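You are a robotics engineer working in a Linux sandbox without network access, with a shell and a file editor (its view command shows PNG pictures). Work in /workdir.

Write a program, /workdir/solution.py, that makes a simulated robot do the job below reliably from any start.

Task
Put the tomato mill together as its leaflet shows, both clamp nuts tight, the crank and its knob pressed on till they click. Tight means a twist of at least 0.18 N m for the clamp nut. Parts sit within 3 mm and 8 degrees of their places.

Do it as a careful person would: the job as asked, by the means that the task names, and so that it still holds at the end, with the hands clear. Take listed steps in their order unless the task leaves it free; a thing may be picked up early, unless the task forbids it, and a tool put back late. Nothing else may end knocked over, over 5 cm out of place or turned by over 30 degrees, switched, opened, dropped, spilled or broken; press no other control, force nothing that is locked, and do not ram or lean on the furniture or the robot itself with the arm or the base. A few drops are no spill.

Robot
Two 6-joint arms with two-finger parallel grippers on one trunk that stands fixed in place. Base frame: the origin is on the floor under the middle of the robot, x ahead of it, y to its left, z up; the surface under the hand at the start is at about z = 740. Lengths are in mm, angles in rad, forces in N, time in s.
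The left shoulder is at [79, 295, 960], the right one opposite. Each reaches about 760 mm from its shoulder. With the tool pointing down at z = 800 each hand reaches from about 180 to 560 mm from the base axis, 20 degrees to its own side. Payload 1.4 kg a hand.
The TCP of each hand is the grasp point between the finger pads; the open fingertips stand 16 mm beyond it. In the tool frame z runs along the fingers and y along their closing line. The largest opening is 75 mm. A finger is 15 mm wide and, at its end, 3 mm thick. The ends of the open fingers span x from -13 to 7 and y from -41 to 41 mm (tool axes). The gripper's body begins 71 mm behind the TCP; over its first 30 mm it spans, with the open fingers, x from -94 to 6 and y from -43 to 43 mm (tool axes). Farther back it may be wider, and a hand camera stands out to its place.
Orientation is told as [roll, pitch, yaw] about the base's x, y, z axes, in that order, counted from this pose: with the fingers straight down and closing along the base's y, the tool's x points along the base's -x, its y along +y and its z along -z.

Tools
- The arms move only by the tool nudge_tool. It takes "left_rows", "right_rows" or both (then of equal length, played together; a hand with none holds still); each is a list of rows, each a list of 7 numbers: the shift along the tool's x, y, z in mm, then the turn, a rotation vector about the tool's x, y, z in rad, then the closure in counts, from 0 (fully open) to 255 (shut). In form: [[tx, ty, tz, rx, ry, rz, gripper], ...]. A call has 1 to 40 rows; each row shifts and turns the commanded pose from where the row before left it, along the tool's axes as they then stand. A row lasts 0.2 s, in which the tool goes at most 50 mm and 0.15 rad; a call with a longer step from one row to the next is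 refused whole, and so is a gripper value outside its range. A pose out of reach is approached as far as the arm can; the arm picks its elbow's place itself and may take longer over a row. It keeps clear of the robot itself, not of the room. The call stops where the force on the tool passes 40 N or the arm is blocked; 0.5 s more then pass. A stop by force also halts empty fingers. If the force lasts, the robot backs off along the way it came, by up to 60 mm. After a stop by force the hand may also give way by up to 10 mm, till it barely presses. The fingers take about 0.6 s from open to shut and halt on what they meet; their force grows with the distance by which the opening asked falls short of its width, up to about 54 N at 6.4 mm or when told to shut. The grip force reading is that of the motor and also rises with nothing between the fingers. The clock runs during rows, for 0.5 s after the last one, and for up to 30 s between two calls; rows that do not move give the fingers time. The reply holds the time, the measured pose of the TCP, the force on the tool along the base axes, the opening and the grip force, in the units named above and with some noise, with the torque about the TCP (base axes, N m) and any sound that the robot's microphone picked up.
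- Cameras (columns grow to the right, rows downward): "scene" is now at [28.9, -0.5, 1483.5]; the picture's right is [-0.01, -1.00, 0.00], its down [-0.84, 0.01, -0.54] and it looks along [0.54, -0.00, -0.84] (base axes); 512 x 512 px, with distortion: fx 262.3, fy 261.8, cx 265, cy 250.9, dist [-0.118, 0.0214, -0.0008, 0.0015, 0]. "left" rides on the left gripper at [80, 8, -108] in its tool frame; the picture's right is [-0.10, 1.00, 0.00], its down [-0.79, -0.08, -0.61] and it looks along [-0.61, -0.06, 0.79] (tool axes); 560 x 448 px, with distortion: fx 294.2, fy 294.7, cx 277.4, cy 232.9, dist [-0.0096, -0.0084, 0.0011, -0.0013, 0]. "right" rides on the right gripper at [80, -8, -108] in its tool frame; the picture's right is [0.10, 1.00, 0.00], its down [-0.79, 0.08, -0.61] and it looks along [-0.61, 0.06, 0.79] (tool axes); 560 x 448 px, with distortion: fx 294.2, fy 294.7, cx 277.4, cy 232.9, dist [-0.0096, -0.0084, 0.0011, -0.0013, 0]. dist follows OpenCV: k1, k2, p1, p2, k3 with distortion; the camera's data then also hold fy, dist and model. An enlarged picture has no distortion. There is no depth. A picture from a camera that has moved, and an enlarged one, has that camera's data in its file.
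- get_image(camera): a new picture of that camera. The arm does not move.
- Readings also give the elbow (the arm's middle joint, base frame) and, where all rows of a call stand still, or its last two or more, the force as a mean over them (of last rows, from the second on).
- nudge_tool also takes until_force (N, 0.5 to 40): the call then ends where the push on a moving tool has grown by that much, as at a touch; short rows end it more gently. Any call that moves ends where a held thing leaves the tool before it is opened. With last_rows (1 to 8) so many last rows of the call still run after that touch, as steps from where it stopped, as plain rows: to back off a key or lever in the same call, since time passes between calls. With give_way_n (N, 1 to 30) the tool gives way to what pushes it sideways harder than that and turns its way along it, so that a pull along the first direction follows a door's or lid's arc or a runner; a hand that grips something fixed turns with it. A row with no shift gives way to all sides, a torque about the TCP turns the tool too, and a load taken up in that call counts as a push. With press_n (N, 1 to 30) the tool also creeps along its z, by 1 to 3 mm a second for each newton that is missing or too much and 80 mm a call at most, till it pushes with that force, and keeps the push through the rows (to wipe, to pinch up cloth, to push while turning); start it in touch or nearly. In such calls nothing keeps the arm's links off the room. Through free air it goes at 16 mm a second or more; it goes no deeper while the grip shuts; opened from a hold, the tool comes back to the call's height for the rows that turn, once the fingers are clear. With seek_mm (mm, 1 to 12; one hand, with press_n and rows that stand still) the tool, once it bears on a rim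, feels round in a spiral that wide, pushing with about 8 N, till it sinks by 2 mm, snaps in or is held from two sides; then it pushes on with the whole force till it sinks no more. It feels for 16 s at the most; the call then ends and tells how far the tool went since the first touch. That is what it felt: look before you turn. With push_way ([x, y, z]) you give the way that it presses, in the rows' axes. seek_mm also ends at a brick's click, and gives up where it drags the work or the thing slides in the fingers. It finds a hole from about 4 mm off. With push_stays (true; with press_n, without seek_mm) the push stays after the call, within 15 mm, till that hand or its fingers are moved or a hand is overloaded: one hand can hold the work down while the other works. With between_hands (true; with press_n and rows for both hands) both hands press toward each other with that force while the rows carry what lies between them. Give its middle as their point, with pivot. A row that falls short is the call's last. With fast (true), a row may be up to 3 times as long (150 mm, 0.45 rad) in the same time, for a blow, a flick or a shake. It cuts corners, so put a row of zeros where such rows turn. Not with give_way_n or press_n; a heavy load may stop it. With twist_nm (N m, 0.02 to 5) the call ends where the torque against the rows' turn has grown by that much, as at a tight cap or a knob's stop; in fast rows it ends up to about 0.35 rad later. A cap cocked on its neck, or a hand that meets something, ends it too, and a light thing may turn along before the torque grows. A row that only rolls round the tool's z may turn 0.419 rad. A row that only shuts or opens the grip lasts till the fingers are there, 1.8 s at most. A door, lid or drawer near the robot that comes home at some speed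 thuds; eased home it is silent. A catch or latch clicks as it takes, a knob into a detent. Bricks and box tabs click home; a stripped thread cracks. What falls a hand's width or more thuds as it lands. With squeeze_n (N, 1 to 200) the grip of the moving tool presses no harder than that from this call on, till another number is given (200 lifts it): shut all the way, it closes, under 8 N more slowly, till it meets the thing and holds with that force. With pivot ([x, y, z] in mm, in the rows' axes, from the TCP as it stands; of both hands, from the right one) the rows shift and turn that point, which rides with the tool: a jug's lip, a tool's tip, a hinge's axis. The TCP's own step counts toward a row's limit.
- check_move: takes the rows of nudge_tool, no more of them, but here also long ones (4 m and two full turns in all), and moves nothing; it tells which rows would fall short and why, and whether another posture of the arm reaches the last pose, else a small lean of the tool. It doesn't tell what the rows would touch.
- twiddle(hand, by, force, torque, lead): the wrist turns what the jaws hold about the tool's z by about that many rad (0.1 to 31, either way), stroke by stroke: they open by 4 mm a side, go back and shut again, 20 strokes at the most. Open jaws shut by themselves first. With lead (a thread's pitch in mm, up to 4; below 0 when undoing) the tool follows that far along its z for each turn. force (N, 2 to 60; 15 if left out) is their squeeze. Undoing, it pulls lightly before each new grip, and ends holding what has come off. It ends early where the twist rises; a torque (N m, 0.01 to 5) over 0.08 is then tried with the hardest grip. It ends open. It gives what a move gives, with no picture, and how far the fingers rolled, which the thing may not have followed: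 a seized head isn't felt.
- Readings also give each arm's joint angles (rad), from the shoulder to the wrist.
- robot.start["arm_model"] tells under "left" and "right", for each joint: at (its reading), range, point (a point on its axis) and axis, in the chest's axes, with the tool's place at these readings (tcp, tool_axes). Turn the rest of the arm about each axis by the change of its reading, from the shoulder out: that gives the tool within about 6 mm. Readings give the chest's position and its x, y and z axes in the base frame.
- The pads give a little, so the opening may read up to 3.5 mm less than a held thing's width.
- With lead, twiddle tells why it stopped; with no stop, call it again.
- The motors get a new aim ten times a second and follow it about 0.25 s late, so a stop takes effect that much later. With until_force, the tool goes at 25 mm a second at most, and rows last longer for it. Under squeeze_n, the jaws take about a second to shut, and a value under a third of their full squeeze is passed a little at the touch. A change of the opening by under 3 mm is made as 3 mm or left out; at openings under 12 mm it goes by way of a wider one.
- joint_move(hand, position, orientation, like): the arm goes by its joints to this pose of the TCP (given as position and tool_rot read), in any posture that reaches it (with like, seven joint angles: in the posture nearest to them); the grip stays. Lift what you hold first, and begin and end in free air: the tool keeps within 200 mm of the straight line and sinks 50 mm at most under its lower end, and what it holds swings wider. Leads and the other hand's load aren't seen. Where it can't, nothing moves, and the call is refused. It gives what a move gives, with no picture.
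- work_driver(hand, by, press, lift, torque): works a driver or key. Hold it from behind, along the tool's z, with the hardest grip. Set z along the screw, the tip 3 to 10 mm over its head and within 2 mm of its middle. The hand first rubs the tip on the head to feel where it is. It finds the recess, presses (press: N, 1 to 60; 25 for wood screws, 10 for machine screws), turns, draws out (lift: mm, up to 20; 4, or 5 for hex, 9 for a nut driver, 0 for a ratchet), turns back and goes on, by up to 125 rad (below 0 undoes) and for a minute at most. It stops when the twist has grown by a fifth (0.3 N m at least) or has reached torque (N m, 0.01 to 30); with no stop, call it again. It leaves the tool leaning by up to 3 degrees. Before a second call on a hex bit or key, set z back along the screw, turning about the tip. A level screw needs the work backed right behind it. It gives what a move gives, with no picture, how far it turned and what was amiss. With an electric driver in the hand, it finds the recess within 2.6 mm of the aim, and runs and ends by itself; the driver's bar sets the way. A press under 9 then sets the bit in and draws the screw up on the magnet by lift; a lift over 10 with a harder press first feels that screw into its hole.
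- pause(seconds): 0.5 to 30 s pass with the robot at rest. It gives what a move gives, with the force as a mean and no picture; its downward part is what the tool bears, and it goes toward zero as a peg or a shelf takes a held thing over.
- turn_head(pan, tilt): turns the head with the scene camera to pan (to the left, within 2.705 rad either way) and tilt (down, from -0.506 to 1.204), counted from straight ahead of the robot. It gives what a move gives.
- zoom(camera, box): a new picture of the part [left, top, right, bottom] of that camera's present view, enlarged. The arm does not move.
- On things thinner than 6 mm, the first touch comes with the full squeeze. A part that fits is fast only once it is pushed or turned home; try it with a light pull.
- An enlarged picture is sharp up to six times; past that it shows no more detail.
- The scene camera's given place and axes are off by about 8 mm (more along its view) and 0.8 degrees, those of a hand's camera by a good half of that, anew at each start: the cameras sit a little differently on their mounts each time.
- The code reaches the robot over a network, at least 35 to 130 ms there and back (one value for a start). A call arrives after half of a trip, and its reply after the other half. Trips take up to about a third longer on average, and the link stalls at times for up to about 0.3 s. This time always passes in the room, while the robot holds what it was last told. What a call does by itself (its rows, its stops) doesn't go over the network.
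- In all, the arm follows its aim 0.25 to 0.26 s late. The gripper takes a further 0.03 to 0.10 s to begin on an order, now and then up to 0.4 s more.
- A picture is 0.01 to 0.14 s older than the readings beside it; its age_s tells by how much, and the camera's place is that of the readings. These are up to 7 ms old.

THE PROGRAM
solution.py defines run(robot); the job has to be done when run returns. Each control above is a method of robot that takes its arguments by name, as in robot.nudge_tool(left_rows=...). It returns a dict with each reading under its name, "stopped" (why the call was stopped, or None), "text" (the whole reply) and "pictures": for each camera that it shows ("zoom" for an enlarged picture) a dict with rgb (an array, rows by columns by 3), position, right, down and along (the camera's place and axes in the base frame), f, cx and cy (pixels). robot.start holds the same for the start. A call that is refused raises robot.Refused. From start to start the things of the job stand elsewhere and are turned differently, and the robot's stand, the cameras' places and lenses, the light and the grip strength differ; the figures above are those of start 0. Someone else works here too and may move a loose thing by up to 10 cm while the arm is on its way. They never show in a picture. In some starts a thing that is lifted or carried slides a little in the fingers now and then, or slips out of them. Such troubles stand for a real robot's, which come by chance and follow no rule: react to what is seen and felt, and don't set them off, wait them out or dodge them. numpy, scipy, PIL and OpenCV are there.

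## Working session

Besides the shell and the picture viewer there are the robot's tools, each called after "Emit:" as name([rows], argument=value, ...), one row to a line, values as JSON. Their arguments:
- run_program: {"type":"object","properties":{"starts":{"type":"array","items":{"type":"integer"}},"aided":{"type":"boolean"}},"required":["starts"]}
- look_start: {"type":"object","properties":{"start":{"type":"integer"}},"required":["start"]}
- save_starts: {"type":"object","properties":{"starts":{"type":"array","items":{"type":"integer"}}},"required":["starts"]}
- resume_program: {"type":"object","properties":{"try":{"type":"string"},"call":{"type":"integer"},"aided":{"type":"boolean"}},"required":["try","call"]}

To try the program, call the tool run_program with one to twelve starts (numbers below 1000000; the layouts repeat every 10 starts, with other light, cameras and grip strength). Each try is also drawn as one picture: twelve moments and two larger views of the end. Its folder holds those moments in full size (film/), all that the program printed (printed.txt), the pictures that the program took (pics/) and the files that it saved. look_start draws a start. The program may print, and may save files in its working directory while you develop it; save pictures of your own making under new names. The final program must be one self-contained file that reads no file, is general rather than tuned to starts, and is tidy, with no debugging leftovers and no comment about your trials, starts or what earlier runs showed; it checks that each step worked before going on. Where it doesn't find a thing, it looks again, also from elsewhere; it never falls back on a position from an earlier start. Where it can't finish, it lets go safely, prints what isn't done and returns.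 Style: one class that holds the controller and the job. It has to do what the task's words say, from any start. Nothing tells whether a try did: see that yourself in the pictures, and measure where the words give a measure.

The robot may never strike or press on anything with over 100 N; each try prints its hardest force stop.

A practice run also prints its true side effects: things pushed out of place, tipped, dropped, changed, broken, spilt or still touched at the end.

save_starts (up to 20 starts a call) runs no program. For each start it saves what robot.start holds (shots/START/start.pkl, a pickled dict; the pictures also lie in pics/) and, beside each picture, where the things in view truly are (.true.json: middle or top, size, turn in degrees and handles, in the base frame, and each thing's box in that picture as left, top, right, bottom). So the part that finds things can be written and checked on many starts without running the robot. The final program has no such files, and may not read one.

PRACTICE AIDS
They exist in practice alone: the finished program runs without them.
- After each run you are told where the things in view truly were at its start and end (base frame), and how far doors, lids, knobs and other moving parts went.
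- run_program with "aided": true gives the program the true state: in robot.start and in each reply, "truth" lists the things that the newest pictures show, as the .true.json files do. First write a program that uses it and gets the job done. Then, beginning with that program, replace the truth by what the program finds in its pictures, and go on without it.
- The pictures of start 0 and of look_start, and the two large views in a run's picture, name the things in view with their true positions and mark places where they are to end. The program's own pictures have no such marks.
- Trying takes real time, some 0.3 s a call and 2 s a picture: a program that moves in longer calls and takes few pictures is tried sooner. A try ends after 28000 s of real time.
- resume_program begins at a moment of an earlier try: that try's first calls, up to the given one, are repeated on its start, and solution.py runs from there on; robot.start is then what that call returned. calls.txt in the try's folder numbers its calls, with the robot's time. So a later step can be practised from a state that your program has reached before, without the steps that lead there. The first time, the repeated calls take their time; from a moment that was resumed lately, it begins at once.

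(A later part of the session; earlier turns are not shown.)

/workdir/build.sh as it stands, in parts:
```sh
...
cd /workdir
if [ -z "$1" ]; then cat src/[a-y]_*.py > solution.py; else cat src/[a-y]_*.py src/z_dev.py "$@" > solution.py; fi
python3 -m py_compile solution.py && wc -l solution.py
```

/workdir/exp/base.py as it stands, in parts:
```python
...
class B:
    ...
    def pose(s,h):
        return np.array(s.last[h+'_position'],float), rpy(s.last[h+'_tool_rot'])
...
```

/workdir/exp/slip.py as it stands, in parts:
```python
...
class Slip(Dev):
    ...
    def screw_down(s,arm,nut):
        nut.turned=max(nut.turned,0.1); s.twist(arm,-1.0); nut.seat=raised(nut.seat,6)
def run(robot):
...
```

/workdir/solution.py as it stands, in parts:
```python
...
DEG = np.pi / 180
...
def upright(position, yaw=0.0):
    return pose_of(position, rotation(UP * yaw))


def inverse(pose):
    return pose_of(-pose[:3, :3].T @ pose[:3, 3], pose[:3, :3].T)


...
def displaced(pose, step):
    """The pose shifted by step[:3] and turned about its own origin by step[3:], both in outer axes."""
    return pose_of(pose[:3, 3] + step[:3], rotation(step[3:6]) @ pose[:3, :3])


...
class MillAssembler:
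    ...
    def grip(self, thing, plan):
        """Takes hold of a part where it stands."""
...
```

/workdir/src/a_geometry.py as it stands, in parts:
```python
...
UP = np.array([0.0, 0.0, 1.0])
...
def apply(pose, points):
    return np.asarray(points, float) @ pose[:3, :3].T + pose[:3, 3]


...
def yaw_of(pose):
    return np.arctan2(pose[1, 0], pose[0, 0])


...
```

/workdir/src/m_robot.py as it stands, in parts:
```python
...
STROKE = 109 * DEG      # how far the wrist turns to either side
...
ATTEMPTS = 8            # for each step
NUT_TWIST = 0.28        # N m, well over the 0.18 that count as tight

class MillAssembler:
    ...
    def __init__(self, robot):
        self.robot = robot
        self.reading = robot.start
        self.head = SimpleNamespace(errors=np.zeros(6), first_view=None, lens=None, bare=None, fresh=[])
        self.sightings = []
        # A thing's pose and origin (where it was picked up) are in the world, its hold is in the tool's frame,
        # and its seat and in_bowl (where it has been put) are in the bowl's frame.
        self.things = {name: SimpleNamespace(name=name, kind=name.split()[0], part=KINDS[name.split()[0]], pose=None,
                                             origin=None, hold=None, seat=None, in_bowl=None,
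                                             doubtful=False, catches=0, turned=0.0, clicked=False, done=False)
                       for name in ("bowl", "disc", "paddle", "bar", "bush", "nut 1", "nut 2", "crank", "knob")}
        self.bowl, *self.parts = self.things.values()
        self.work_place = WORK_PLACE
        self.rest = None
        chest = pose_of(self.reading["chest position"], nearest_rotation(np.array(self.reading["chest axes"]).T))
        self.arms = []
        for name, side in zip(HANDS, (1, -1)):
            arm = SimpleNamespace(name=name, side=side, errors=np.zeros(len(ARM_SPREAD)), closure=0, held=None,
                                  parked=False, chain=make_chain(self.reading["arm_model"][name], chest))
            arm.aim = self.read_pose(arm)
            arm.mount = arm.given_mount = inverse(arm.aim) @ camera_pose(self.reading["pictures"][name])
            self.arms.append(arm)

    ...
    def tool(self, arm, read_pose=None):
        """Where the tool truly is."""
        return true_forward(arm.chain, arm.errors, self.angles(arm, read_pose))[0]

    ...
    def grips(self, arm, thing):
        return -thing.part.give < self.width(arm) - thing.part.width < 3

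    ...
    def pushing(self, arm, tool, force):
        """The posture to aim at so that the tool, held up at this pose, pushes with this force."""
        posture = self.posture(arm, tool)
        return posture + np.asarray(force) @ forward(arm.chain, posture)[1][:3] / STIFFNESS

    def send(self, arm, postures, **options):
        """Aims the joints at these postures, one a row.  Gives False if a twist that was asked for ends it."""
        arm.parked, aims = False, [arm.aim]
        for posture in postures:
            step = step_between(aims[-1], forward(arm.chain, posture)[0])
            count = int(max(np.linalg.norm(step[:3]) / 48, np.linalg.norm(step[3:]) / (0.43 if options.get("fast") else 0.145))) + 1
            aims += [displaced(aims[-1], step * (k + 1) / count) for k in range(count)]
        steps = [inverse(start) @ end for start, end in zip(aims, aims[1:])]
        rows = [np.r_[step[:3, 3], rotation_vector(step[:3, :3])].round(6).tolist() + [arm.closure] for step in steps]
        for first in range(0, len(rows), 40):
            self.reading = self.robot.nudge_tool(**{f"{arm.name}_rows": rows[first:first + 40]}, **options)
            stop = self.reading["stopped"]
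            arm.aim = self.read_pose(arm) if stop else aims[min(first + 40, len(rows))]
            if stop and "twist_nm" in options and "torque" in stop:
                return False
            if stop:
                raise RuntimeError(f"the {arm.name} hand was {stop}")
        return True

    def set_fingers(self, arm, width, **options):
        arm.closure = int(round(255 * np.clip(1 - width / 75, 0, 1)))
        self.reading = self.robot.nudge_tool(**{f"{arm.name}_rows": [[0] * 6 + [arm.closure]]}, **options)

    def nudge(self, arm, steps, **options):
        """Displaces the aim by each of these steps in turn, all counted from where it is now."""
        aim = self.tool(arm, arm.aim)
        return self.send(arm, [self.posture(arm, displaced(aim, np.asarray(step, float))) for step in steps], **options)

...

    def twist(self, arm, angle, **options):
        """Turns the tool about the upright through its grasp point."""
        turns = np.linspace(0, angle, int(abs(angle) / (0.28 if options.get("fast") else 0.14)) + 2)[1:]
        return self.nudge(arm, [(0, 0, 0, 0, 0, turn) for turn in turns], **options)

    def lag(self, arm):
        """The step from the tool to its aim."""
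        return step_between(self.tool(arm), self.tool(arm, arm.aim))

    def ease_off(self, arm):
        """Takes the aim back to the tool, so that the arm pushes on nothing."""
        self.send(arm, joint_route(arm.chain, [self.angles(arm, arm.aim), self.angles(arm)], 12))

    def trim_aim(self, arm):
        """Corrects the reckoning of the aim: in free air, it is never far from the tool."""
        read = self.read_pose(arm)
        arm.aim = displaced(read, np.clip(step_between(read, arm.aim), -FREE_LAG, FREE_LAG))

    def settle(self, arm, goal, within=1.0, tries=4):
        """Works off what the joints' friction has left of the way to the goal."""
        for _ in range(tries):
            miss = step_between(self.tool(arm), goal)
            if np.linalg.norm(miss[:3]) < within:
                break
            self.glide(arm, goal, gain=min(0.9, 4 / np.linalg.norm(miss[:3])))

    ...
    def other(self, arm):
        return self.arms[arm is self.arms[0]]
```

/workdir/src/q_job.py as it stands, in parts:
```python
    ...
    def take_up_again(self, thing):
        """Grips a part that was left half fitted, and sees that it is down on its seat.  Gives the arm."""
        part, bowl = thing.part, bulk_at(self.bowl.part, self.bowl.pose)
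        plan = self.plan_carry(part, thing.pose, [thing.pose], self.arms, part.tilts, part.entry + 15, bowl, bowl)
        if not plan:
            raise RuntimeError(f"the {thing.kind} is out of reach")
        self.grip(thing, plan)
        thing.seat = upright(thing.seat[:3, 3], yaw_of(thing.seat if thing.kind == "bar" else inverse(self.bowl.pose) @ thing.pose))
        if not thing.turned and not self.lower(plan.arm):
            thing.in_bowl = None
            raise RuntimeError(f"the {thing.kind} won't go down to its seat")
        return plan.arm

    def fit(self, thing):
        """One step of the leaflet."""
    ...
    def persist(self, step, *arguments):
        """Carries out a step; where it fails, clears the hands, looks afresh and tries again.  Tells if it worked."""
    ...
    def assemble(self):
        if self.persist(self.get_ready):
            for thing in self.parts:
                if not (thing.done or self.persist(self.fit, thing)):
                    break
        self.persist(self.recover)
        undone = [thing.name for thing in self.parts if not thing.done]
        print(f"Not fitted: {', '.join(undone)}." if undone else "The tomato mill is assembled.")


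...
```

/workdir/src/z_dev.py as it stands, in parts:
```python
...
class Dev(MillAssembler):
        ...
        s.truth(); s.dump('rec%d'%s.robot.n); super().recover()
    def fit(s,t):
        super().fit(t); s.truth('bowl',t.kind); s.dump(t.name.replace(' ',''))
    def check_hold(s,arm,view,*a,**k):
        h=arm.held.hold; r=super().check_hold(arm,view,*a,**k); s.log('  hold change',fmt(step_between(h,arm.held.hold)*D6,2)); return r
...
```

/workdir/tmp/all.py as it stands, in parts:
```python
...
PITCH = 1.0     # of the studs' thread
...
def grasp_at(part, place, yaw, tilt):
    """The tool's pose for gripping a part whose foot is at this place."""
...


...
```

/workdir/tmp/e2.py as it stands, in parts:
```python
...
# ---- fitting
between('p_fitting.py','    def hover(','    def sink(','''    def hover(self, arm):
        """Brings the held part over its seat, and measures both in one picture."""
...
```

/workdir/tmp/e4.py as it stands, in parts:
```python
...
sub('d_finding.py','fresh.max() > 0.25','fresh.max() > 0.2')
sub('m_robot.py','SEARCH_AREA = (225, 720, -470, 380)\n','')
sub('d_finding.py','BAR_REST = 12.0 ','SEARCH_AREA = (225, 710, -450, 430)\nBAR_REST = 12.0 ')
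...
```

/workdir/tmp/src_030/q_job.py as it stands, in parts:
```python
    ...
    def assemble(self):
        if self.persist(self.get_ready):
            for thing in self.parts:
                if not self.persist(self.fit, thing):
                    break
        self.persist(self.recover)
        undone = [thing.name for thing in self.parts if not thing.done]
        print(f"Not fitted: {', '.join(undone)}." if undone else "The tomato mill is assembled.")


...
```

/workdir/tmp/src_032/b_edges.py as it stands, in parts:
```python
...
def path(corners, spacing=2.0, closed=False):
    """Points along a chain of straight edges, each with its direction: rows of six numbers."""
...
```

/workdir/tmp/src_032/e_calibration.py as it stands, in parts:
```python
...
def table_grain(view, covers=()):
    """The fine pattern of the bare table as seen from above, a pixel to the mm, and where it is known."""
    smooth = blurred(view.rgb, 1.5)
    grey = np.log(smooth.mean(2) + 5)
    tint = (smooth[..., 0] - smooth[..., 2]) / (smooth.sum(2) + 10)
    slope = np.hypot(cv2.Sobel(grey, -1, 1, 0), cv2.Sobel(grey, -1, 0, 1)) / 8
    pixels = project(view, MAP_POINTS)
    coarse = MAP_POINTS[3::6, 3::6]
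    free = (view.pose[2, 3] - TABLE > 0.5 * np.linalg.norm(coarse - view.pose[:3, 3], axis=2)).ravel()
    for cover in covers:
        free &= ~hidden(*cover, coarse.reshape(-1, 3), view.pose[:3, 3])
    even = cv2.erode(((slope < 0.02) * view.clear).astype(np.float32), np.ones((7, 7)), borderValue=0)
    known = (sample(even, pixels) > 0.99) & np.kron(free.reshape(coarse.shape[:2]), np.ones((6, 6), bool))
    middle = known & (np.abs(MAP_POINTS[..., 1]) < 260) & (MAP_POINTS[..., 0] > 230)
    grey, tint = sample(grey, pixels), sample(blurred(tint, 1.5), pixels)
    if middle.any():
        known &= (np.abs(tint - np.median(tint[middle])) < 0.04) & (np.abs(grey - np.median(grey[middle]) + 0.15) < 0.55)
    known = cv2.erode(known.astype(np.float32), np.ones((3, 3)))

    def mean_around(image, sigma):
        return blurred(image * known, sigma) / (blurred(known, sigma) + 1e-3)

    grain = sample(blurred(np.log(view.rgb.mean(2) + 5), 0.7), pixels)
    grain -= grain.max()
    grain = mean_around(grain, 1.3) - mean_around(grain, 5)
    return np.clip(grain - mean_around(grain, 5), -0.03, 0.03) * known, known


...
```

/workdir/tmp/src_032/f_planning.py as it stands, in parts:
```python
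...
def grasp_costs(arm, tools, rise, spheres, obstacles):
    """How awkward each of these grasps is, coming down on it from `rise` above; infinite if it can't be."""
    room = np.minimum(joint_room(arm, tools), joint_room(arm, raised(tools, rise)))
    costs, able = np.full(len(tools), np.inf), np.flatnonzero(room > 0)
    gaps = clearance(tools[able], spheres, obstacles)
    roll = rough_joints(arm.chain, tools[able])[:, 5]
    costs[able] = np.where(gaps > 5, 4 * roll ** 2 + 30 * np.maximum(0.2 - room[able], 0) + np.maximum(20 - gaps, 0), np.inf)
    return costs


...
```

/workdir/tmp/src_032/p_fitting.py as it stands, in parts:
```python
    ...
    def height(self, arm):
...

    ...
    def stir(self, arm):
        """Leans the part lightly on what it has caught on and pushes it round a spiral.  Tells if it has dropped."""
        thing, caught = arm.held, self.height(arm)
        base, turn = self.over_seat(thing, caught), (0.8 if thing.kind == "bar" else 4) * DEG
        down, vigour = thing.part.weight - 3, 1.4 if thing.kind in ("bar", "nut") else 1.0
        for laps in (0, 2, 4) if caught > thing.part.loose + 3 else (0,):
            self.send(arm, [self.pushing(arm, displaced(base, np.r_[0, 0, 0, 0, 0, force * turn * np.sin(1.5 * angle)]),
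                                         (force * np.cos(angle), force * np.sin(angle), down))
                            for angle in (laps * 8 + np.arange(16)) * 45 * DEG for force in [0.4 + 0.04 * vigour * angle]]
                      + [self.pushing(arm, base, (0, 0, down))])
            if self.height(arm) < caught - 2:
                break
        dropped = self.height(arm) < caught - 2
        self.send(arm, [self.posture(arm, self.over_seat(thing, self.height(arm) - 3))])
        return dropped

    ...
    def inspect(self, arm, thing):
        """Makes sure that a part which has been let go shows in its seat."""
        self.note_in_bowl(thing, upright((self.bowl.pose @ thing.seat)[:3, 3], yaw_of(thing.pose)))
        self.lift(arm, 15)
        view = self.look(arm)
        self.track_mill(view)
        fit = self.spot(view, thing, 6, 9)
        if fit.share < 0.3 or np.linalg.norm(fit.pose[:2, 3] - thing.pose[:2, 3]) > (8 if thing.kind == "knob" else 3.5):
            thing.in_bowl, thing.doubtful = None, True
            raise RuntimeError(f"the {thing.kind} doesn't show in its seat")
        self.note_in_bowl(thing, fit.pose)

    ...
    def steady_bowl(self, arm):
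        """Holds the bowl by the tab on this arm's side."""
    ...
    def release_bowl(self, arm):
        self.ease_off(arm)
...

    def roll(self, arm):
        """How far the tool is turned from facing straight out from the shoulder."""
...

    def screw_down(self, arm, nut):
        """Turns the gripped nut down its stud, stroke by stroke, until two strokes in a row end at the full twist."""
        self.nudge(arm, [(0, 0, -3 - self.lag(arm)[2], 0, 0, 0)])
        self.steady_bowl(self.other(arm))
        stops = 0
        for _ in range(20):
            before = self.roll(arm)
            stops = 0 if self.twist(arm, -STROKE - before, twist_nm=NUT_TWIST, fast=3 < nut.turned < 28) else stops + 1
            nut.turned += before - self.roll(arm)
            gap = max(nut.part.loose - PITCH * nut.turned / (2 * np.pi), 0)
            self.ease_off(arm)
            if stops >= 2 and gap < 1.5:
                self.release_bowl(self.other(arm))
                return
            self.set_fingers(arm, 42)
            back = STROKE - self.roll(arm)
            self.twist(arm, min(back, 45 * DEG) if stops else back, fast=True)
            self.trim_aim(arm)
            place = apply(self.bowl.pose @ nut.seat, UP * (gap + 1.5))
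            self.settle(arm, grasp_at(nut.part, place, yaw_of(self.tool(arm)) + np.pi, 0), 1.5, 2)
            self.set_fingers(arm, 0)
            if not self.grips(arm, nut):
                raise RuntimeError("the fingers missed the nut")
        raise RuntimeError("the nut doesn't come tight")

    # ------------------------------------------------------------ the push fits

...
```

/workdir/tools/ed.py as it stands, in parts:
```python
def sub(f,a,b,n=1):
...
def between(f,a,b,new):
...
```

```bash
cd /workdir && python3 - <<'E'
import sys; sys.path.insert(0,'tools')
from ed import *
sub('m_robot.py',"NUT_TWIST = 0.28        # N m, well over the 0.18 that count as tight","NUT_TWISTS = (0.28, 0.4, 0.4)       # N m at which a nut's last strokes end, well over the 0.18 that count as tight")
between('m_robot.py',"    def twist(","    def lag(",'''    def twist(self, arm, angle, pace, **options):
        """Turns the tool about the upright through its grasp point, by `pace` rad a row."""
        turns = np.linspace(0, angle, int(abs(angle) / pace) + 2)[1:]
        return self.nudge(arm, [(0, 0, 0, 0, 0, turn) for turn in turns], fast=pace > 0.15, **options)

''')
between('p_fitting.py',"    def screw_down(","    # ------------------------------------------------------------ the push fits",'''    def regrip(self, arm, nut, gap, back):
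        """Lets go of a nut that is `gap` above its seat, turns the hand back by at most so much, and grips again."""
        self.set_fingers(arm, 42)
        self.twist(arm, min(back, STROKE - self.roll(arm)), 0.28)
        self.trim_aim(arm)
        place = apply(self.bowl.pose @ nut.seat, UP * (gap + 1.5))
        self.settle(arm, grasp_at(nut.part, place, yaw_of(self.tool(arm)) + np.pi, 0), 1.5, 2)
        self.set_fingers(arm, 0)
        if not self.grips(arm, nut):
            raise RuntimeError("the fingers missed the nut")

    def screw_down(self, arm, nut):
        """Turns the gripped nut down its stud, stroke by stroke, until several in a row end at the full twist."""
        self.nudge(arm, [(0, 0, -3 - self.lag(arm)[2], 0, 0, 0)])
        self.steady_bowl(self.other(arm))
        stops = 0
        for _ in range(22):
            before = self.roll(arm)
            pace = 0.07 if stops else 0.28 if 3 < nut.turned < 28 else 0.14
            free = self.twist(arm, -STROKE - before, pace, twist_nm=NUT_TWISTS[stops])
            nut.turned += before - self.roll(arm)
            gap = max(nut.part.loose - PITCH * nut.turned / (2 * np.pi), 0)
            if not free and gap > 1.5:      # it sticks on the way down, so it is backed off and not forced
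                back = min(1.0, STROKE - self.roll(arm))
                self.twist(arm, back, 0.14)
                nut.turned -= back
            self.ease_off(arm)
            stops = 0 if free or gap > 1.5 else stops + 1
            if stops == len(NUT_TWISTS):
                self.release_bowl(self.other(arm))
                return
            self.regrip(arm, nut, gap, STROKE if stops else 2 * STROKE)
        raise RuntimeError("the nut doesn't come tight")

''')
E
cat src/a_geometry.py src/b_edges.py | awk 'length>120' ; awk 'length>120{print FILENAME": "FNR": "length}' src/[a-y]_*.py
```

```text
        way = near[:, None] + np.outer(np.minimum(far - near, 2.5 * (z1 - z0)), np.linspace(0, 1, int((z1 - z0) / 2) + 2))
src/b_edges.py: 70: 122
src/e_calibration.py: 27: 121
src/f_planning.py: 83: 125
src/m_robot.py: 85: 132
src/p_fitting.py: 78: 122
src/p_fitting.py: 130: 121
src/q_job.py: 102: 132
```

```bash
cd /workdir && python3 - <<'E'
import sys; sys.path.insert(0,'tools')
from ed import *
sub('b_edges.py',"        way = near[:, None] + np.outer(np.minimum(far - near, 2.5 * (z1 - z0)), np.linspace(0, 1, int((z1 - z0) / 2) + 2))\n",
"        shares = np.linspace(0, 1, int((z1 - z0) / 2) + 2)\n        way = near[:, None] + np.outer(np.minimum(far - near, 2.5 * (z1 - z0)), shares)\n")
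sub('e_calibration.py',"        known &= (np.abs(tint - np.median(tint[middle])) < 0.04) & (np.abs(grey - np.median(grey[middle]) + 0.15) < 0.55)\n",
"        known &= np.abs(tint - np.median(tint[middle])) < 0.04\n        known &= np.abs(grey - np.median(grey[middle]) + 0.15) < 0.55\n")
sub('f_planning.py',"    costs[able] = np.where(gaps > 5, 4 * roll ** 2 + 30 * np.maximum(0.2 - room[able], 0) + np.maximum(20 - gaps, 0), np.inf)\n",
"    tightness = 30 * np.maximum(0.2 - room[able], 0) + np.maximum(20 - gaps, 0)\n    costs[able] = np.where(gaps > 5, 4 * roll ** 2 + tightness, np.inf)\n")
sub('m_robot.py','''        arm.parked, aims = False, [arm.aim]
''','''        arm.parked, aims, most_turn = False, [arm.aim], 0.43 if options.get("fast") else 0.145
''')
sub('m_robot.py','''np.linalg.norm(step[3:]) / (0.43 if options.get("fast") else 0.145))) + 1''','''np.linalg.norm(step[3:]) / most_turn)) + 1''')
between('p_fitting.py',"            self.send(arm, [self.pushing(arm, displaced(base, np.r_[0, 0, 0, 0, 0, force","            if self.height(arm) < caught - 2:",'''            postures = []
            for angle in (laps * 8 + np.arange(16)) * 45 * DEG:
                force = 0.4 + 0.04 * vigour * angle
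                tool = displaced(base, np.r_[0, 0, 0, 0, 0, force * turn * np.sin(1.5 * angle)])
                postures.append(self.pushing(arm, tool, (force * np.cos(angle), force * np.sin(angle), down)))
            self.send(arm, postures + [self.pushing(arm, base, (0, 0, down))])
''')
sub('p_fitting.py','''        if fit.share < 0.3 or np.linalg.norm(fit.pose[:2, 3] - thing.pose[:2, 3]) > (8 if thing.kind == "knob" else 3.5):
''','''        miss = np.linalg.norm(fit.pose[:2, 3] - thing.pose[:2, 3])
        if fit.share < 0.3 or miss > (8 if thing.kind == "knob" else 3.5):
''')
sub('q_job.py','''        thing.seat = upright(thing.seat[:3, 3], yaw_of(thing.seat if thing.kind == "bar" else inverse(self.bowl.pose) @ thing.pose))
''','''        if thing.kind != "bar":
            thing.seat = upright(thing.seat[:3, 3], yaw_of(inverse(self.bowl.pose) @ thing.pose))
''')
sub('m_robot.py','''        # and its seat and in_bowl (where it has been put) are in the bowl's frame.
''','''        # and its seat and in_bowl (where it has been put) are in the bowl's frame.  A doubtful thing has been
        # dropped or missed, and gets a close look before each grip.
''')
sub('exp/quick.py',"s.twist(arm,-1.0)","s.twist(arm,-1.0,0.14)")
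sub('exp/slip.py',"s.twist(arm,-1.0)","s.twist(arm,-1.0,0.14)")
E
./build.sh exp/full.py; python3 -m pyflakes solution.py 2>&1 | head
```

```text
2054 solution.py
python3.13: No module named pyflakes
```

```bash
cd /workdir && python3 - <<'E'
import sys; sys.path.insert(0,'tools')
from ed import *
sub('q_job.py',"if not (thing.done or self.persist(self.fit, thing)):","if not self.persist(self.fit, thing):")
sub('z_dev.py',"    def fit(s,t):\n","    def fit(s,t):\n        if t.done: return\n")
E
./build.sh exp/full.py
```

```text
2055 solution.py
```

Emit:
run_program(starts=[100,101,102,103,104,105,106,107,108,109], aided=true)

```text
start 100: the program ran to its end; ended at 952 s after 612 calls; force stops 0; side effects: none; picture: runs/039_start100/film.png
truly, at the start (base frame, mm): tomato mill bowl middle [571.0, 99.0, 805.0], turned -87.0 degrees; sieve disc middle [446.0, -146.0, 751.0], turned 96.0 degrees; mill paddle middle [654.0, -129.0, 789.0], turned 101.0 degrees; bridge bar middle [514.0, -254.0, 754.0], turned 5.0 degrees; bearing bush middle [421.0, -44.0, 748.0], turned 143.0 degrees; clamp nut middle [367.0, 111.0, 747.0], turned -132.0 degrees; clamp nut middle [289.0, 160.0, 747.0], turned -60.0 degrees; mill crank middle [288.0, 251.0, 753.0], turned -73.0 degrees; crank knob middle [387.0, 245.0, 760.0], turned -6.0 degrees; wooden rest middle [514.0, -254.0, 746.0], turned 5.0 degrees; mozzarella slice middle [457.0, 378.0, 754.0], turned -90.0 degrees; sausage slice middle [523.0, 378.0, 754.0], turned -53.0 degrees; mozzarella slice middle [460.0, 442.0, 754.0], turned 90.0 degrees
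truly, at the end (base frame, mm): tomato mill bowl middle [440.0, 18.0, 805.0], turned 180.0 degrees; sieve disc middle [389.0, 19.0, 794.0], turned 116.0 degrees; mill paddle middle [389.0, 19.0, 834.0], turned -180.0 degrees; bridge bar middle [389.0, 20.0, 855.0], turned 90.0 degrees; bearing bush middle [388.0, 19.0, 858.0], turned -157.0 degrees; clamp nut middle [390.0, 116.0, 865.0], turned 31.0 degrees; clamp nut middle [388.0, -78.0, 865.0], turned 166.0 degrees; mill crank middle [361.0, 19.0, 883.0], turned -179.0 degrees; crank knob middle [333.0, 18.0, 896.0], turned -46.0 degrees; mozzarella slice middle [460.0, 442.0, 754.0], turned 90.0 degrees; mozzarella slice middle [457.0, 378.0, 754.0], turned -90.0 degrees; tomato half middle [526.0, 442.0, 756.0], turned 127.0 degrees; sausage slice middle [523.0, 378.0, 754.0], turned -53.0 degrees; prep board middle [557.0, 410.0, 744.0], turned -90.0 degrees; wooden rest middle [514.0, -254.0, 746.0], turned 5.0 degrees; tomato half middle [592.0, 442.0, 756.0], turned 164.0 degrees
The tomato mill is assembled.

start 101: the program ran to its end; ended at 938 s after 603 calls; force stops 0; side effects: none; picture: runs/039_start101/film.png
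truly, at the start (base frame, mm): tomato mill bowl middle [565.0, -22.0, 805.0], turned -88.0 degrees; sieve disc middle [353.0, -139.0, 751.0], turned 116.0 degrees; mill paddle middle [538.0, -247.0, 789.0], turned 84.0 degrees; bridge bar middle [568.0, -345.0, 754.0], turned 7.0 degrees; bearing bush middle [405.0, -15.0, 748.0], turned -21.0 degrees; clamp nut middle [656.0, 172.0, 747.0], turned 141.0 degrees; clamp nut middle [446.0, 154.0, 747.0], turned -166.0 degrees; mill crank middle [354.0, 222.0, 753.0], turned 169.0 degrees; crank knob middle [360.0, 104.0, 760.0], turned 58.0 degrees; mozzarella slice middle [457.0, 278.0, 754.0], turned -90.0 degrees; mozzarella slice middle [460.0, 342.0, 754.0], turned 90.0 degrees; sausage slice middle [523.0, 278.0, 754.0], turned -53.0 degrees; tomato half middle [526.0, 342.0, 756.0], turned 127.0 degrees; prep board middle [557.0, 310.0, 744.0], turned -90.0 degrees; sausage slice middle [589.0, 278.0, 754.0], turned -16.0 degrees; tomato half middle [592.0, 342.0, 756.0], turned 164.0 degrees
truly, at the end (base frame, mm): tomato mill bowl middle [449.0, 16.0, 805.0], turned 180.0 degrees; sieve disc middle [397.0, 16.0, 794.0], turned 165.0 degrees; mill paddle middle [397.0, 15.0, 834.0], turned 174.0 degrees; bridge bar middle [398.0, 16.0, 855.0], turned 90.0 degrees; bearing bush middle [397.0, 16.0, 858.0], turned -41.0 degrees; clamp nut middle [398.0, -81.0, 865.0], turned -37.0 degrees; clamp nut middle [398.0, 113.0, 865.0], turned 12.0 degrees; mill crank middle [370.0, 16.0, 883.0], turned 179.0 degrees; crank knob middle [341.0, 16.0, 896.0], turned 37.0 degrees; mozzarella slice middle [460.0, 342.0, 754.0], turned 90.0 degrees; mozzarella slice middle [457.0, 278.0, 754.0], turned -90.0 degrees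; tomato half middle [526.0, 342.0, 756.0], turned 127.0 degrees; pizza base middle [557.0, 565.0, 761.0], turned -90.0 degrees; sausage slice middle [523.0, 278.0, 754.0], turned -53.0 degrees; round board middle [557.0, 565.0, 746.0], turned 90.0 degrees; wooden rest middle [568.0, -345.0, 746.0], turned 7.0 degrees
The tomato mill is assembled.

start 102: the program ran to its end; ended at 941 s after 594 calls; force stops 0; side effects: none; picture: runs/039_start102/film.png
truly, at the start (base frame, mm): tomato mill bowl middle [588.0, -84.0, 805.0], turned -86.0 degrees; sieve disc middle [398.0, -287.0, 751.0], turned 98.0 degrees; mill paddle middle [599.0, -290.0, 789.0], turned -1.0 degrees; bridge bar middle [542.0, -385.0, 754.0], turned -1.0 degrees; bearing bush middle [378.0, -44.0, 748.0], turned 45.0 degrees; clamp nut middle [309.0, -75.0, 747.0], turned 28.0 degrees; clamp nut middle [475.0, 127.0, 747.0], turned 161.0 degrees; mill crank middle [618.0, 133.0, 753.0], turned -30.0 degrees; crank knob middle [374.0, 198.0, 760.0], turned 27.0 degrees; mozzarella slice middle [457.0, 228.0, 754.0], turned -90.0 degrees; mozzarella slice middle [460.0, 292.0, 754.0], turned 90.0 degrees; sausage slice middle [523.0, 228.0, 754.0], turned -53.0 degrees; tomato half middle [526.0, 292.0, 756.0], turned 127.0 degrees; wooden rest middle [542.0, -385.0, 746.0], turned -1.0 degrees; prep board middle [557.0, 260.0, 744.0], turned -90.0 degrees
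truly, at the end (base frame, mm): tomato mill bowl middle [452.0, -3.0, 805.0], turned 179.0 degrees; sieve disc middle [402.0, -2.0, 794.0], turned 124.0 degrees; mill paddle middle [402.0, -2.0, 834.0], turned -2.0 degrees; bridge bar middle [401.0, -3.0, 855.0], turned 89.0 degrees; bearing bush middle [401.0, -2.0, 858.0], turned 46.0 degrees; clamp nut middle [400.0, -99.0, 865.0], turned -130.0 degrees; clamp nut middle [403.0, 95.0, 865.0], turned -2.0 degrees; mill crank middle [374.0, -1.0, 883.0], turned 178.0 degrees; crank knob middle [346.0, -1.0, 896.0], turned -3.0 degrees; mozzarella slice middle [460.0, 292.0, 754.0], turned 90.0 degrees; mozzarella slice middle [457.0, 228.0, 754.0], turned -90.0 degrees; wooden rest middle [542.0, -385.0, 746.0], turned -1.0 degrees; pizza base middle [557.0, 515.0, 761.0], turned -90.0 degrees; tomato half middle [526.0, 292.0, 756.0], turned 127.0 degrees; round board middle [557.0, 515.0, 746.0], turned 90.0 degrees; sausage slice middle [523.0, 228.0, 754.0], turned -53.0 degrees
The tomato mill is assembled.

start 103: the program ran to its end; ended at 1003 s after 654 calls; force stops 0; side effects: none; picture: runs/039_start103/film.png
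truly, at the start (base frame, mm): tomato mill bowl middle [582.0, 24.0, 805.0], turned -90.0 degrees; sieve disc middle [356.0, -114.0, 751.0], turned -100.0 degrees; mill paddle middle [651.0, -195.0, 789.0], turned 110.0 degrees; bridge bar middle [456.0, -231.0, 754.0], turned -6.0 degrees; bearing bush middle [392.0, 41.0, 748.0], turned 104.0 degrees; clamp nut middle [420.0, -17.0, 747.0], turned 80.0 degrees; clamp nut middle [503.0, 220.0, 747.0], turned -34.0 degrees; mill crank middle [579.0, 225.0, 753.0], turned -80.0 degrees; crank knob middle [410.0, 213.0, 760.0], turned 64.0 degrees; wooden rest middle [456.0, -231.0, 746.0], turned -6.0 degrees; mozzarella slice middle [507.0, 328.0, 754.0], turned -90.0 degrees; mozzarella slice middle [510.0, 392.0, 754.0], turned 90.0 degrees; sausage slice middle [573.0, 328.0, 754.0], turned -53.0 degrees
truly, at the end (base frame, mm): tomato mill bowl middle [445.0, 14.0, 805.0], turned -179.0 degrees; sieve disc middle [395.0, 13.0, 794.0], turned -170.0 degrees; mill paddle middle [395.0, 13.0, 834.0], turned -180.0 degrees; bridge bar middle [395.0, 12.0, 855.0], turned 92.0 degrees; bearing bush middle [395.0, 13.0, 858.0], turned -178.0 degrees; clamp nut middle [392.0, 110.0, 865.0], turned 39.0 degrees; clamp nut middle [397.0, -84.0, 865.0], turned 146.0 degrees; mill crank middle [368.0, 11.0, 883.0], turned -176.0 degrees; crank knob middle [339.0, 9.0, 896.0], turned 24.0 degrees; mozzarella slice middle [510.0, 392.0, 754.0], turned 90.0 degrees; mozzarella slice middle [507.0, 328.0, 754.0], turned -90.0 degrees; wooden rest middle [456.0, -231.0, 746.0], turned -6.0 degrees; tomato half middle [576.0, 392.0, 756.0], turned 127.0 degrees; sausage slice middle [573.0, 328.0, 754.0], turned -53.0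 degrees; prep board middle [607.0, 360.0, 744.0], turned -90.0 degrees
The tomato mill is assembled.

start 104: the program ran to its end; ended at 973 s after 621 calls; force stops 0; side effects: none; picture: runs/039_start104/film.png
truly, at the start (base frame, mm): tomato mill bowl middle [513.0, 34.0, 805.0], turned -88.0 degrees; sieve disc middle [336.0, -206.0, 751.0], turned 138.0 degrees; mill paddle middle [559.0, -204.0, 789.0], turned 93.0 degrees; bridge bar middle [625.0, -310.0, 754.0], turned 11.0 degrees; bearing bush middle [362.0, 132.0, 748.0], turned 27.0 degrees; clamp nut middle [261.0, 101.0, 747.0], turned 179.0 degrees; clamp nut middle [329.0, -12.0, 747.0], turned 25.0 degrees; mill crank middle [530.0, 234.0, 753.0], turned 95.0 degrees; crank knob middle [425.0, 242.0, 760.0], turned 149.0 degrees; mozzarella slice middle [457.0, 328.0, 754.0], turned -90.0 degrees; sausage slice middle [523.0, 328.0, 754.0], turned -53.0 degrees; mozzarella slice middle [460.0, 392.0, 754.0], turned 90.0 degrees
truly, at the end (base frame, mm): tomato mill bowl middle [434.0, 14.0, 805.0], turned 179.0 degrees; sieve disc middle [383.0, 15.0, 794.0], turned 155.0 degrees; mill paddle middle [383.0, 14.0, 834.0], turned 179.0 degrees; bridge bar middle [384.0, 14.0, 855.0], turned 89.0 degrees; bearing bush middle [383.0, 14.0, 858.0], turned -19.0 degrees; clamp nut middle [385.0, 112.0, 865.0], turned 111.0 degrees; clamp nut middle [382.0, -82.0, 865.0], turned 12.0 degrees; mill crank middle [355.0, 13.0, 883.0], turned -179.0 degrees; crank knob middle [327.0, 13.0, 896.0], turned 108.0 degrees; mozzarella slice middle [460.0, 392.0, 754.0], turned 90.0 degrees; mozzarella slice middle [457.0, 328.0, 754.0], turned -90.0 degrees; tomato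 half middle [526.0, 392.0, 756.0], turned 127.0 degrees; sausage slice middle [523.0, 328.0, 754.0], turned -53.0 degrees; prep board middle [557.0, 360.0, 744.0], turned -90.0 degrees; pizza base middle [557.0, 615.0, 761.0], turned -90.0 degrees; tomato half middle [592.0, 392.0, 756.0], turned 164.0 degrees
The tomato mill is assembled.

start 105: the program ran to its end; ended at 892 s after 572 calls; force stops 0; side effects: none; picture: runs/039_start105/film.png
truly, at the start (base frame, mm): tomato mill bowl middle [582.0, 74.0, 805.0], turned -90.0 degrees; sieve disc middle [497.0, -145.0, 751.0], turned -3.0 degrees; mill paddle middle [642.0, -142.0, 789.0], turned 105.0 degrees; bridge bar middle [528.0, -260.0, 754.0], turned 12.0 degrees; bearing bush middle [326.0, 221.0, 748.0], turned 157.0 degrees; clamp nut middle [426.0, -23.0, 747.0], turned -63.0 degrees; clamp nut middle [554.0, 261.0, 747.0], turned 21.0 degrees; mill crank middle [321.0, 142.0, 753.0], turned 41.0 degrees; crank knob middle [435.0, 239.0, 760.0], turned 33.0 degrees; wooden rest middle [528.0, -260.0, 746.0], turned 12.0 degrees; mozzarella slice middle [507.0, 378.0, 754.0], turned -90.0 degrees; mozzarella slice middle [510.0, 442.0, 754.0], turned 90.0 degrees; tomato half middle [576.0, 442.0, 756.0], turned 127.0 degrees; prep board middle [607.0, 410.0, 744.0], turned -90.0 degrees
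truly, at the end (base frame, mm): tomato mill bowl middle [458.0, 9.0, 805.0], turned 179.0 degrees; sieve disc middle [408.0, 10.0, 794.0], turned 17.0 degrees; mill paddle middle [409.0, 11.0, 834.0], turned -179.0 degrees; bridge bar middle [408.0, 11.0, 855.0], turned 90.0 degrees; bearing bush middle [408.0, 11.0, 858.0], turned 138.0 degrees; clamp nut middle [407.0, -87.0, 865.0], turned 162.0 degrees; clamp nut middle [409.0, 107.0, 865.0], turned 16.0 degrees; mill crank middle [381.0, 11.0, 883.0], turned -179.0 degrees; crank knob middle [353.0, 10.0, 896.0], turned -8.0 degrees; mozzarella slice middle [510.0, 442.0, 754.0], turned 90.0 degrees; mozzarella slice middle [507.0, 378.0, 754.0], turned -90.0 degrees; tomato half middle [576.0, 442.0, 756.0], turned 127.0 degrees; sausage slice middle [573.0, 378.0, 754.0], turned -53.0 degrees; wooden rest middle [528.0, -260.0, 746.0], turned 12.0 degrees; prep board middle [607.0, 410.0, 744.0], turned -90.0 degrees
The tomato mill is assembled.

start 106: the program ran to its end; ended at 973 s after 657 calls; force stops 0; side effects: none; picture: runs/039_start106/film.png
truly, at the start (base frame, mm): tomato mill bowl middle [561.0, -27.0, 805.0], turned -91.0 degrees; sieve disc middle [321.0, -267.0, 751.0], turned 54.0 degrees; mill paddle middle [579.0, -245.0, 789.0], turned -15.0 degrees; bridge bar middle [554.0, -357.0, 754.0], turned 7.0 degrees; bearing bush middle [374.0, -96.0, 748.0], turned 47.0 degrees; clamp nut middle [433.0, 182.0, 747.0], turned -14.0 degrees; clamp nut middle [331.0, 168.0, 747.0], turned 14.0 degrees; mill crank middle [549.0, 189.0, 753.0], turned 138.0 degrees; crank knob middle [361.0, 38.0, 760.0], turned -49.0 degrees; mozzarella slice middle [457.0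, 278.0, 754.0], turned -90.0 degrees; mozzarella slice middle [460.0, 342.0, 754.0], turned 90.0 degrees; sausage slice middle [523.0, 278.0, 754.0], turned -53.0 degrees; tomato half middle [526.0, 342.0, 756.0], turned 127.0 degrees; prep board middle [557.0, 310.0, 744.0], turned -90.0 degrees; sausage slice middle [589.0, 278.0, 754.0], turned -16.0 degrees; tomato half middle [592.0, 342.0, 756.0], turned 164.0 degrees
truly, at the end (base frame, mm): tomato mill bowl middle [448.0, 14.0, 805.0], turned 180.0 degrees; sieve disc middle [398.0, 14.0, 794.0], turned 75.0 degrees; mill paddle middle [397.0, 13.0, 834.0], turned -1.0 degrees; bridge bar middle [398.0, 13.0, 855.0], turned 90.0 degrees; bearing bush middle [397.0, 13.0, 858.0], turned -13.0 degrees; clamp nut middle [397.0, -83.0, 865.0], turned -178.0 degrees; clamp nut middle [398.0, 111.0, 865.0], turned 152.0 degrees; mill crank middle [370.0, 14.0, 883.0], turned 179.0 degrees; crank knob middle [341.0, 14.0, 896.0], turned -60.0 degrees; mozzarella slice middle [460.0, 342.0, 754.0], turned 90.0 degrees; mozzarella slice middle [457.0, 278.0, 754.0], turned -90.0 degrees; tomato half middle [526.0, 342.0, 756.0], turned 127.0 degrees; wooden rest middle [554.0, -356.0, 746.0], turned 7.0 degrees; pizza base middle [557.0, 565.0, 761.0], turned -90.0 degrees; sausage slice middle [523.0, 278.0, 754.0], turned -53.0 degrees; round board middle [557.0, 565.0, 746.0], turned 90.0 degrees
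The tomato mill is assembled.

start 107: the program ran to its end; ended at 996 s after 640 calls; force stops 0; side effects: none; picture: runs/039_start107/film.png
truly, at the start (base frame, mm): tomato mill bowl middle [532.0, 74.0, 805.0], turned -90.0 degrees; sieve disc middle [460.0, -149.0, 751.0], turned 1.0 degrees; mill paddle middle [594.0, -140.0, 789.0], turned 94.0 degrees; bridge bar middle [503.0, -265.0, 754.0], turned -6.0 degrees; bearing bush middle [330.0, 104.0, 748.0], turned -74.0 degrees; clamp nut middle [645.0, 276.0, 747.0], turned -99.0 degrees; clamp nut middle [575.0, 254.0, 747.0], turned 171.0 degrees; mill crank middle [464.0, 294.0, 753.0], turned -28.0 degrees; crank knob middle [375.0, 231.0, 760.0], turned 8.0 degrees; wooden rest middle [503.0, -265.0, 746.0], turned -6.0 degrees; mozzarella slice middle [457.0, 378.0, 754.0], turned -90.0 degrees; mozzarella slice middle [460.0, 442.0, 754.0], turned 90.0 degrees; tomato half middle [526.0, 442.0, 756.0], turned 127.0 degrees
truly, at the end (base frame, mm): tomato mill bowl middle [445.0, 2.0, 805.0], turned 180.0 degrees; sieve disc middle [394.0, 2.0, 794.0], turned -1.0 degrees; mill paddle middle [394.0, 2.0, 834.0], turned 179.0 degrees; bridge bar middle [394.0, 1.0, 855.0], turned 90.0 degrees; bearing bush middle [394.0, 2.0, 858.0], turned -74.0 degrees; clamp nut middle [394.0, -95.0, 865.0], turned 130.0 degrees; clamp nut middle [395.0, 99.0, 865.0], turned -12.0 degrees; mill crank middle [367.0, 2.0, 883.0], turned 180.0 degrees; crank knob middle [338.0, 2.0, 896.0], turned -32.0 degrees; mozzarella slice middle [460.0, 442.0, 754.0], turned 90.0 degrees; mozzarella slice middle [457.0, 378.0, 754.0], turned -90.0 degrees; tomato half middle [526.0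, 442.0, 756.0], turned 127.0 degrees; sausage slice middle [523.0, 378.0, 754.0], turned -53.0 degrees; prep board middle [557.0, 410.0, 744.0], turned -90.0 degrees; wooden rest middle [503.0, -265.0, 746.0], turned -6.0 degrees; tomato half middle [592.0, 442.0, 756.0], turned 164.0 degrees
The tomato mill is assembled.

start 108: the program ran to its end; ended at 966 s after 597 calls; force stops 0; side effects: none; picture: runs/039_start108/film.png
truly, at the start (base frame, mm): tomato mill bowl middle [546.0, 24.0, 805.0], turned -98.0 degrees; sieve disc middle [304.0, -207.0, 751.0], turned 6.0 degrees; mill paddle middle [651.0, -219.0, 789.0], turned -1.0 degrees; bridge bar middle [500.0, -315.0, 754.0], turned -10.0 degrees; bearing bush middle [367.0, 46.0, 748.0], turned 6.0 degrees; clamp nut middle [349.0, 98.0, 747.0], turned 57.0 degrees; clamp nut middle [382.0, -113.0, 747.0], turned -53.0 degrees; mill crank middle [603.0, 227.0, 753.0], turned -39.0 degrees; crank knob middle [269.0, 97.0, 760.0], turned -65.0 degrees; mozzarella slice middle [457.0, 328.0, 754.0], turned -90.0 degrees; mozzarella slice middle [460.0, 392.0, 754.0], turned 90.0 degrees; sausage slice middle [523.0, 328.0, 754.0], turned -53.0 degrees; tomato half middle [526.0, 392.0, 756.0], turned 127.0 degrees; prep board middle [557.0, 360.0, 744.0], turned -90.0 degrees; wooden rest middle [500.0, -315.0, 746.0], turned -10.0 degrees; sausage slice middle [589.0, 328.0, 754.0], turned -16.0 degrees
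truly, at the end (base frame, mm): tomato mill bowl middle [448.0, 6.0, 805.0], turned 179.0 degrees; sieve disc middle [398.0, 7.0, 794.0], turned 5.0 degrees; mill paddle middle [398.0, 6.0, 834.0], turned -1.0 degrees; bridge bar middle [397.0, 6.0, 855.0], turned 89.0 degrees; bearing bush middle [398.0, 7.0, 858.0], turned 72.0 degrees; clamp nut middle [399.0, 104.0, 865.0], turned -84.0 degrees; clamp nut middle [396.0, -90.0, 865.0], turned 92.0 degrees; mill crank middle [371.0, 7.0, 883.0], turned 179.0 degrees; crank knob middle [342.0, 7.0, 896.0], turned -95.0 degrees; mozzarella slice middle [460.0, 392.0, 754.0], turned 90.0 degrees; mozzarella slice middle [457.0, 328.0, 754.0], turned -90.0 degrees; tomato half middle [526.0, 392.0, 756.0], turned 127.0 degrees; wooden rest middle [500.0, -315.0, 746.0], turned -10.0 degrees; sausage slice middle [523.0, 328.0, 754.0], turned -53.0 degrees; prep board middle [557.0, 360.0, 744.0], turned -90.0 degrees; tomato half middle [592.0, 392.0, 756.0], turned 164.0 degrees
The tomato mill is assembled.

start 109: the program ran to its end; ended at 936 s after 618 calls; force stops 0; side effects: none; picture: runs/039_start109/film.png
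truly, at the start (base frame, mm): tomato mill bowl middle [532.0, 24.0, 805.0], turned -90.0 degrees; sieve disc middle [343.0, -8.0, 751.0], turned -178.0 degrees; mill paddle middle [525.0, -206.0, 789.0], turned -8.0 degrees; bridge bar middle [496.0, -324.0, 754.0], turned -3.0 degrees; bearing bush middle [388.0, 170.0, 748.0], turned -128.0 degrees; clamp nut middle [624.0, 254.0, 747.0], turned 15.0 degrees; clamp nut middle [339.0, 222.0, 747.0], turned -80.0 degrees; mill crank middle [463.0, 213.0, 753.0], turned -29.0 degrees; crank knob middle [622.0, -160.0, 760.0], turned -121.0 degrees; mozzarella slice middle [457.0, 328.0, 754.0], turned -90.0 degrees; mozzarella slice middle [460.0, 392.0, 754.0], turned 90.0 degrees; sausage slice middle [523.0, 328.0, 754.0], turned -53.0 degrees; tomato half middle [526.0, 392.0, 756.0], turned 127.0 degrees; wooden rest middle [496.0, -324.0, 746.0], turned -3.0 degrees; prep board middle [557.0, 360.0, 744.0], turned -90.0 degrees; sausage slice middle [589.0, 328.0, 754.0], turned -16.0 degrees
truly, at the end (base frame, mm): tomato mill bowl middle [451.0, 12.0, 805.0], turned -179.0 degrees; sieve disc middle [400.0, 11.0, 794.0], turned 142.0 degrees; mill paddle middle [400.0, 11.0, 834.0], turned 0.0 degrees; bridge bar middle [401.0, 11.0, 855.0], turned 91.0 degrees; bearing bush middle [400.0, 11.0, 858.0], turned -125.0 degrees; clamp nut middle [402.0, -85.0, 865.0], turned -172.0 degrees; clamp nut middle [399.0, 109.0, 865.0], turned 120.0 degrees; mill crank middle [373.0, 11.0, 883.0], turned -180.0 degrees; crank knob middle [344.0, 11.0, 896.0], turned -81.0 degrees; mozzarella slice middle [460.0, 392.0, 754.0], turned 90.0 degrees; mozzarella slice middle [457.0, 328.0, 754.0], turned -90.0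 degrees; wooden rest middle [496.0, -324.0, 746.0], turned -3.0 degrees; tomato half middle [526.0, 392.0, 756.0], turned 127.0 degrees; sausage slice middle [523.0, 328.0, 754.0], turned -53.0 degrees; prep board middle [557.0, 360.0, 744.0], turned -90.0 degrees; tomato half middle [592.0, 392.0, 756.0], turned 164.0 degrees
The tomato mill is assembled.
```

```bash
cd /workdir; rm -rf tmp/src_039; cp -r src tmp/src_039; tools/t 039 | cut -c1-700; grep -h "EXC" runs/039*/log.txt | head -3; grep -h "crack" runs/039*/log.txt | wc -l; df -h /workdir | tail -1
```

```text
039_start100 | 42 nutL | 57 bushR | 76 discR | 98 PULL | 112 discR -0 ok | 145 paddleR -1 ok | 179 barR 16 s3+ 0 ok | 222 bushR 8 s2+ -0 ok | 261 nutR | 279 nutR 6 T T T ok 40.4 | 414 nutL 6 T T T ok 40.7 | 532 crankL 2 snap ok | 570 knobL 1 snap ok END t952 r2591
039_start101 | 42 discR | 58 knobL | 77 bushR | 100 PULL | 114 discR 0 ok | 145 paddleR -0 ok | 175 barR 0 ok | 210 bushL 20 s1+ 9 s1+ 5 s1- ok | 248 nutL | 263 nutL 6 T T T ok 40.6 | 390 nutL | 406 nutR 6 T T T ok 40.5 | 519 crankL 14 s2+ 1 snap ok | 561 knobL 1 snap ok END t938 r2537
039_start102 | 42 nutR | 57 bushL | 79 PULL | 91 PULL | 104 discR -0 ok | 140 paddleR -1 ok | 174 barR 18 s2+ -1 ok | 217 bushL 19 s1+ 8 s3+ -0 ok | 254 nutR 6 T T T ok 40.6 | 369 nutL 5 T T T ok 40.6 | 488 crankL | 507 crankL 0 snap ok | 550 knobL -0 snap ok END t941 r2493
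039_start103 | 42 discR | 57 bushL | 76 nutL | 101 PULL | 114 discR !!125 the fingers missed the disc.!! | 136 discR 0 ok | 166 paddleR -2 ok | 200 barR 16 s3- 16 s3- -1 ok | 258 bushL 19 s1+ 8 s2+ -0 ok | 296 nutL 6 T T T ok 40.5 | 421 nutL | 439 nutR 12 s1+ 6 T T T ok 40.7 | 558 crankL | 576 crankL 1 snap ok | 612 knobL 1 snap ok END t1002 r2650
039_start104 | 42 nutL | 58 bushL !!61 the bush isn't where it was.!! | 72 PULL | 84 discR -0 ok | 115 paddleR -1 ok | 146 barR -1 ok | 187 nutL | 205 bushL | 224 bushL 19 s1+ 8 s2+ 0 ok | 262 nutL 6 T T T ok 40.8 | 383 nutL | 401 nutR 12 s1+ 6 T T T ok 40.4 | 529 crankL 12 s3+ -0 snap ok | 577 knobL 1 snap ok END t973 r2669
039_start105 | 42 nutR | 66 PULL | 82 discR 0 ok | 116 paddleR !!127 SLIP!! | 142 paddleR -1 ok | 174 barR 7 s3+ -2 ok | 212 bushL 20 s1+ 2 ok | 248 nutR 6 T T T ok 40.6 | 362 nutL 13 s1+ 7 T T T ok 41.2 | 493 crankL 2 snap ok | 531 knobL 2 snap ok END t892 r2534
039_start106 | 42 knobL | 58 bushR | 81 PULL | 93 discR 0 ok | 121 paddleR 0 ok | 154 barR 17 s3- 17 s3- 17 s3+ 0 ok | 232 bushR 19 s1+ 8 s2+ 0 ok | 271 nutL | 290 nutL 12 s1+ 6 T T T ok 40.6 | 418 nutL | 435 nutR 6 T T T ok 40.5 | 557 crankL | 576 crankL 1 snap ok | 612 knobL 1 snap ok END t973 r2621
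039_start107 | 42 bushL | 60 discR !!64 the disc isn't where it was.!! | 79 discR | 101 PULL | 119 discR -0 ok | 151 paddleR -1 ok | 184 barR -1 ok | 218 bushL 19 s1+ 1 ok | 256 nutL | 274 nutL 12 s2+ 6 T T T ok 40.7 | 397 nutL | 413 nutR 6 T T T ok 40.4 | 532 crankL 13 s2+ 2 snap ok | 577 knobL 20 s3- 0 snap ok END t996 r2691
039_start108 | 42 nutL | 57 bushL | 75 nutR !!79 the nut isn't where it was.!! | 90 nutR | 113 PULL | 126 discR 1 ok | 155 paddleR -0 ok | 191 barR -1 ok | 232 bushL 1 ok | 263 nutL 6 T T T ok 40.5 | 394 nutR 6 T T T ok 40.6 | 510 crankL 1 snap ok | 549 knobR 1 snap ok END t965 r2651
039_start109 | 42 discR | 67 PULL | 79 discR 0 ok | 108 paddleR !!111 the paddle isn't where it was.!! | 126 paddleR -0 ok | 159 barR -0 ok | 198 bushL 2 ok | 230 nutL | 245 nutL 6 T T T ok 40.6 | 368 nutL | 384 nutR 6 T T T ok 40.5 | 507 crankL 14 s3+ 2 snap ok | 555 knobR | 574 knobR 1 snap ok END t936 r2497
0
/dev/vda        252G   23G   59G  28% /
```

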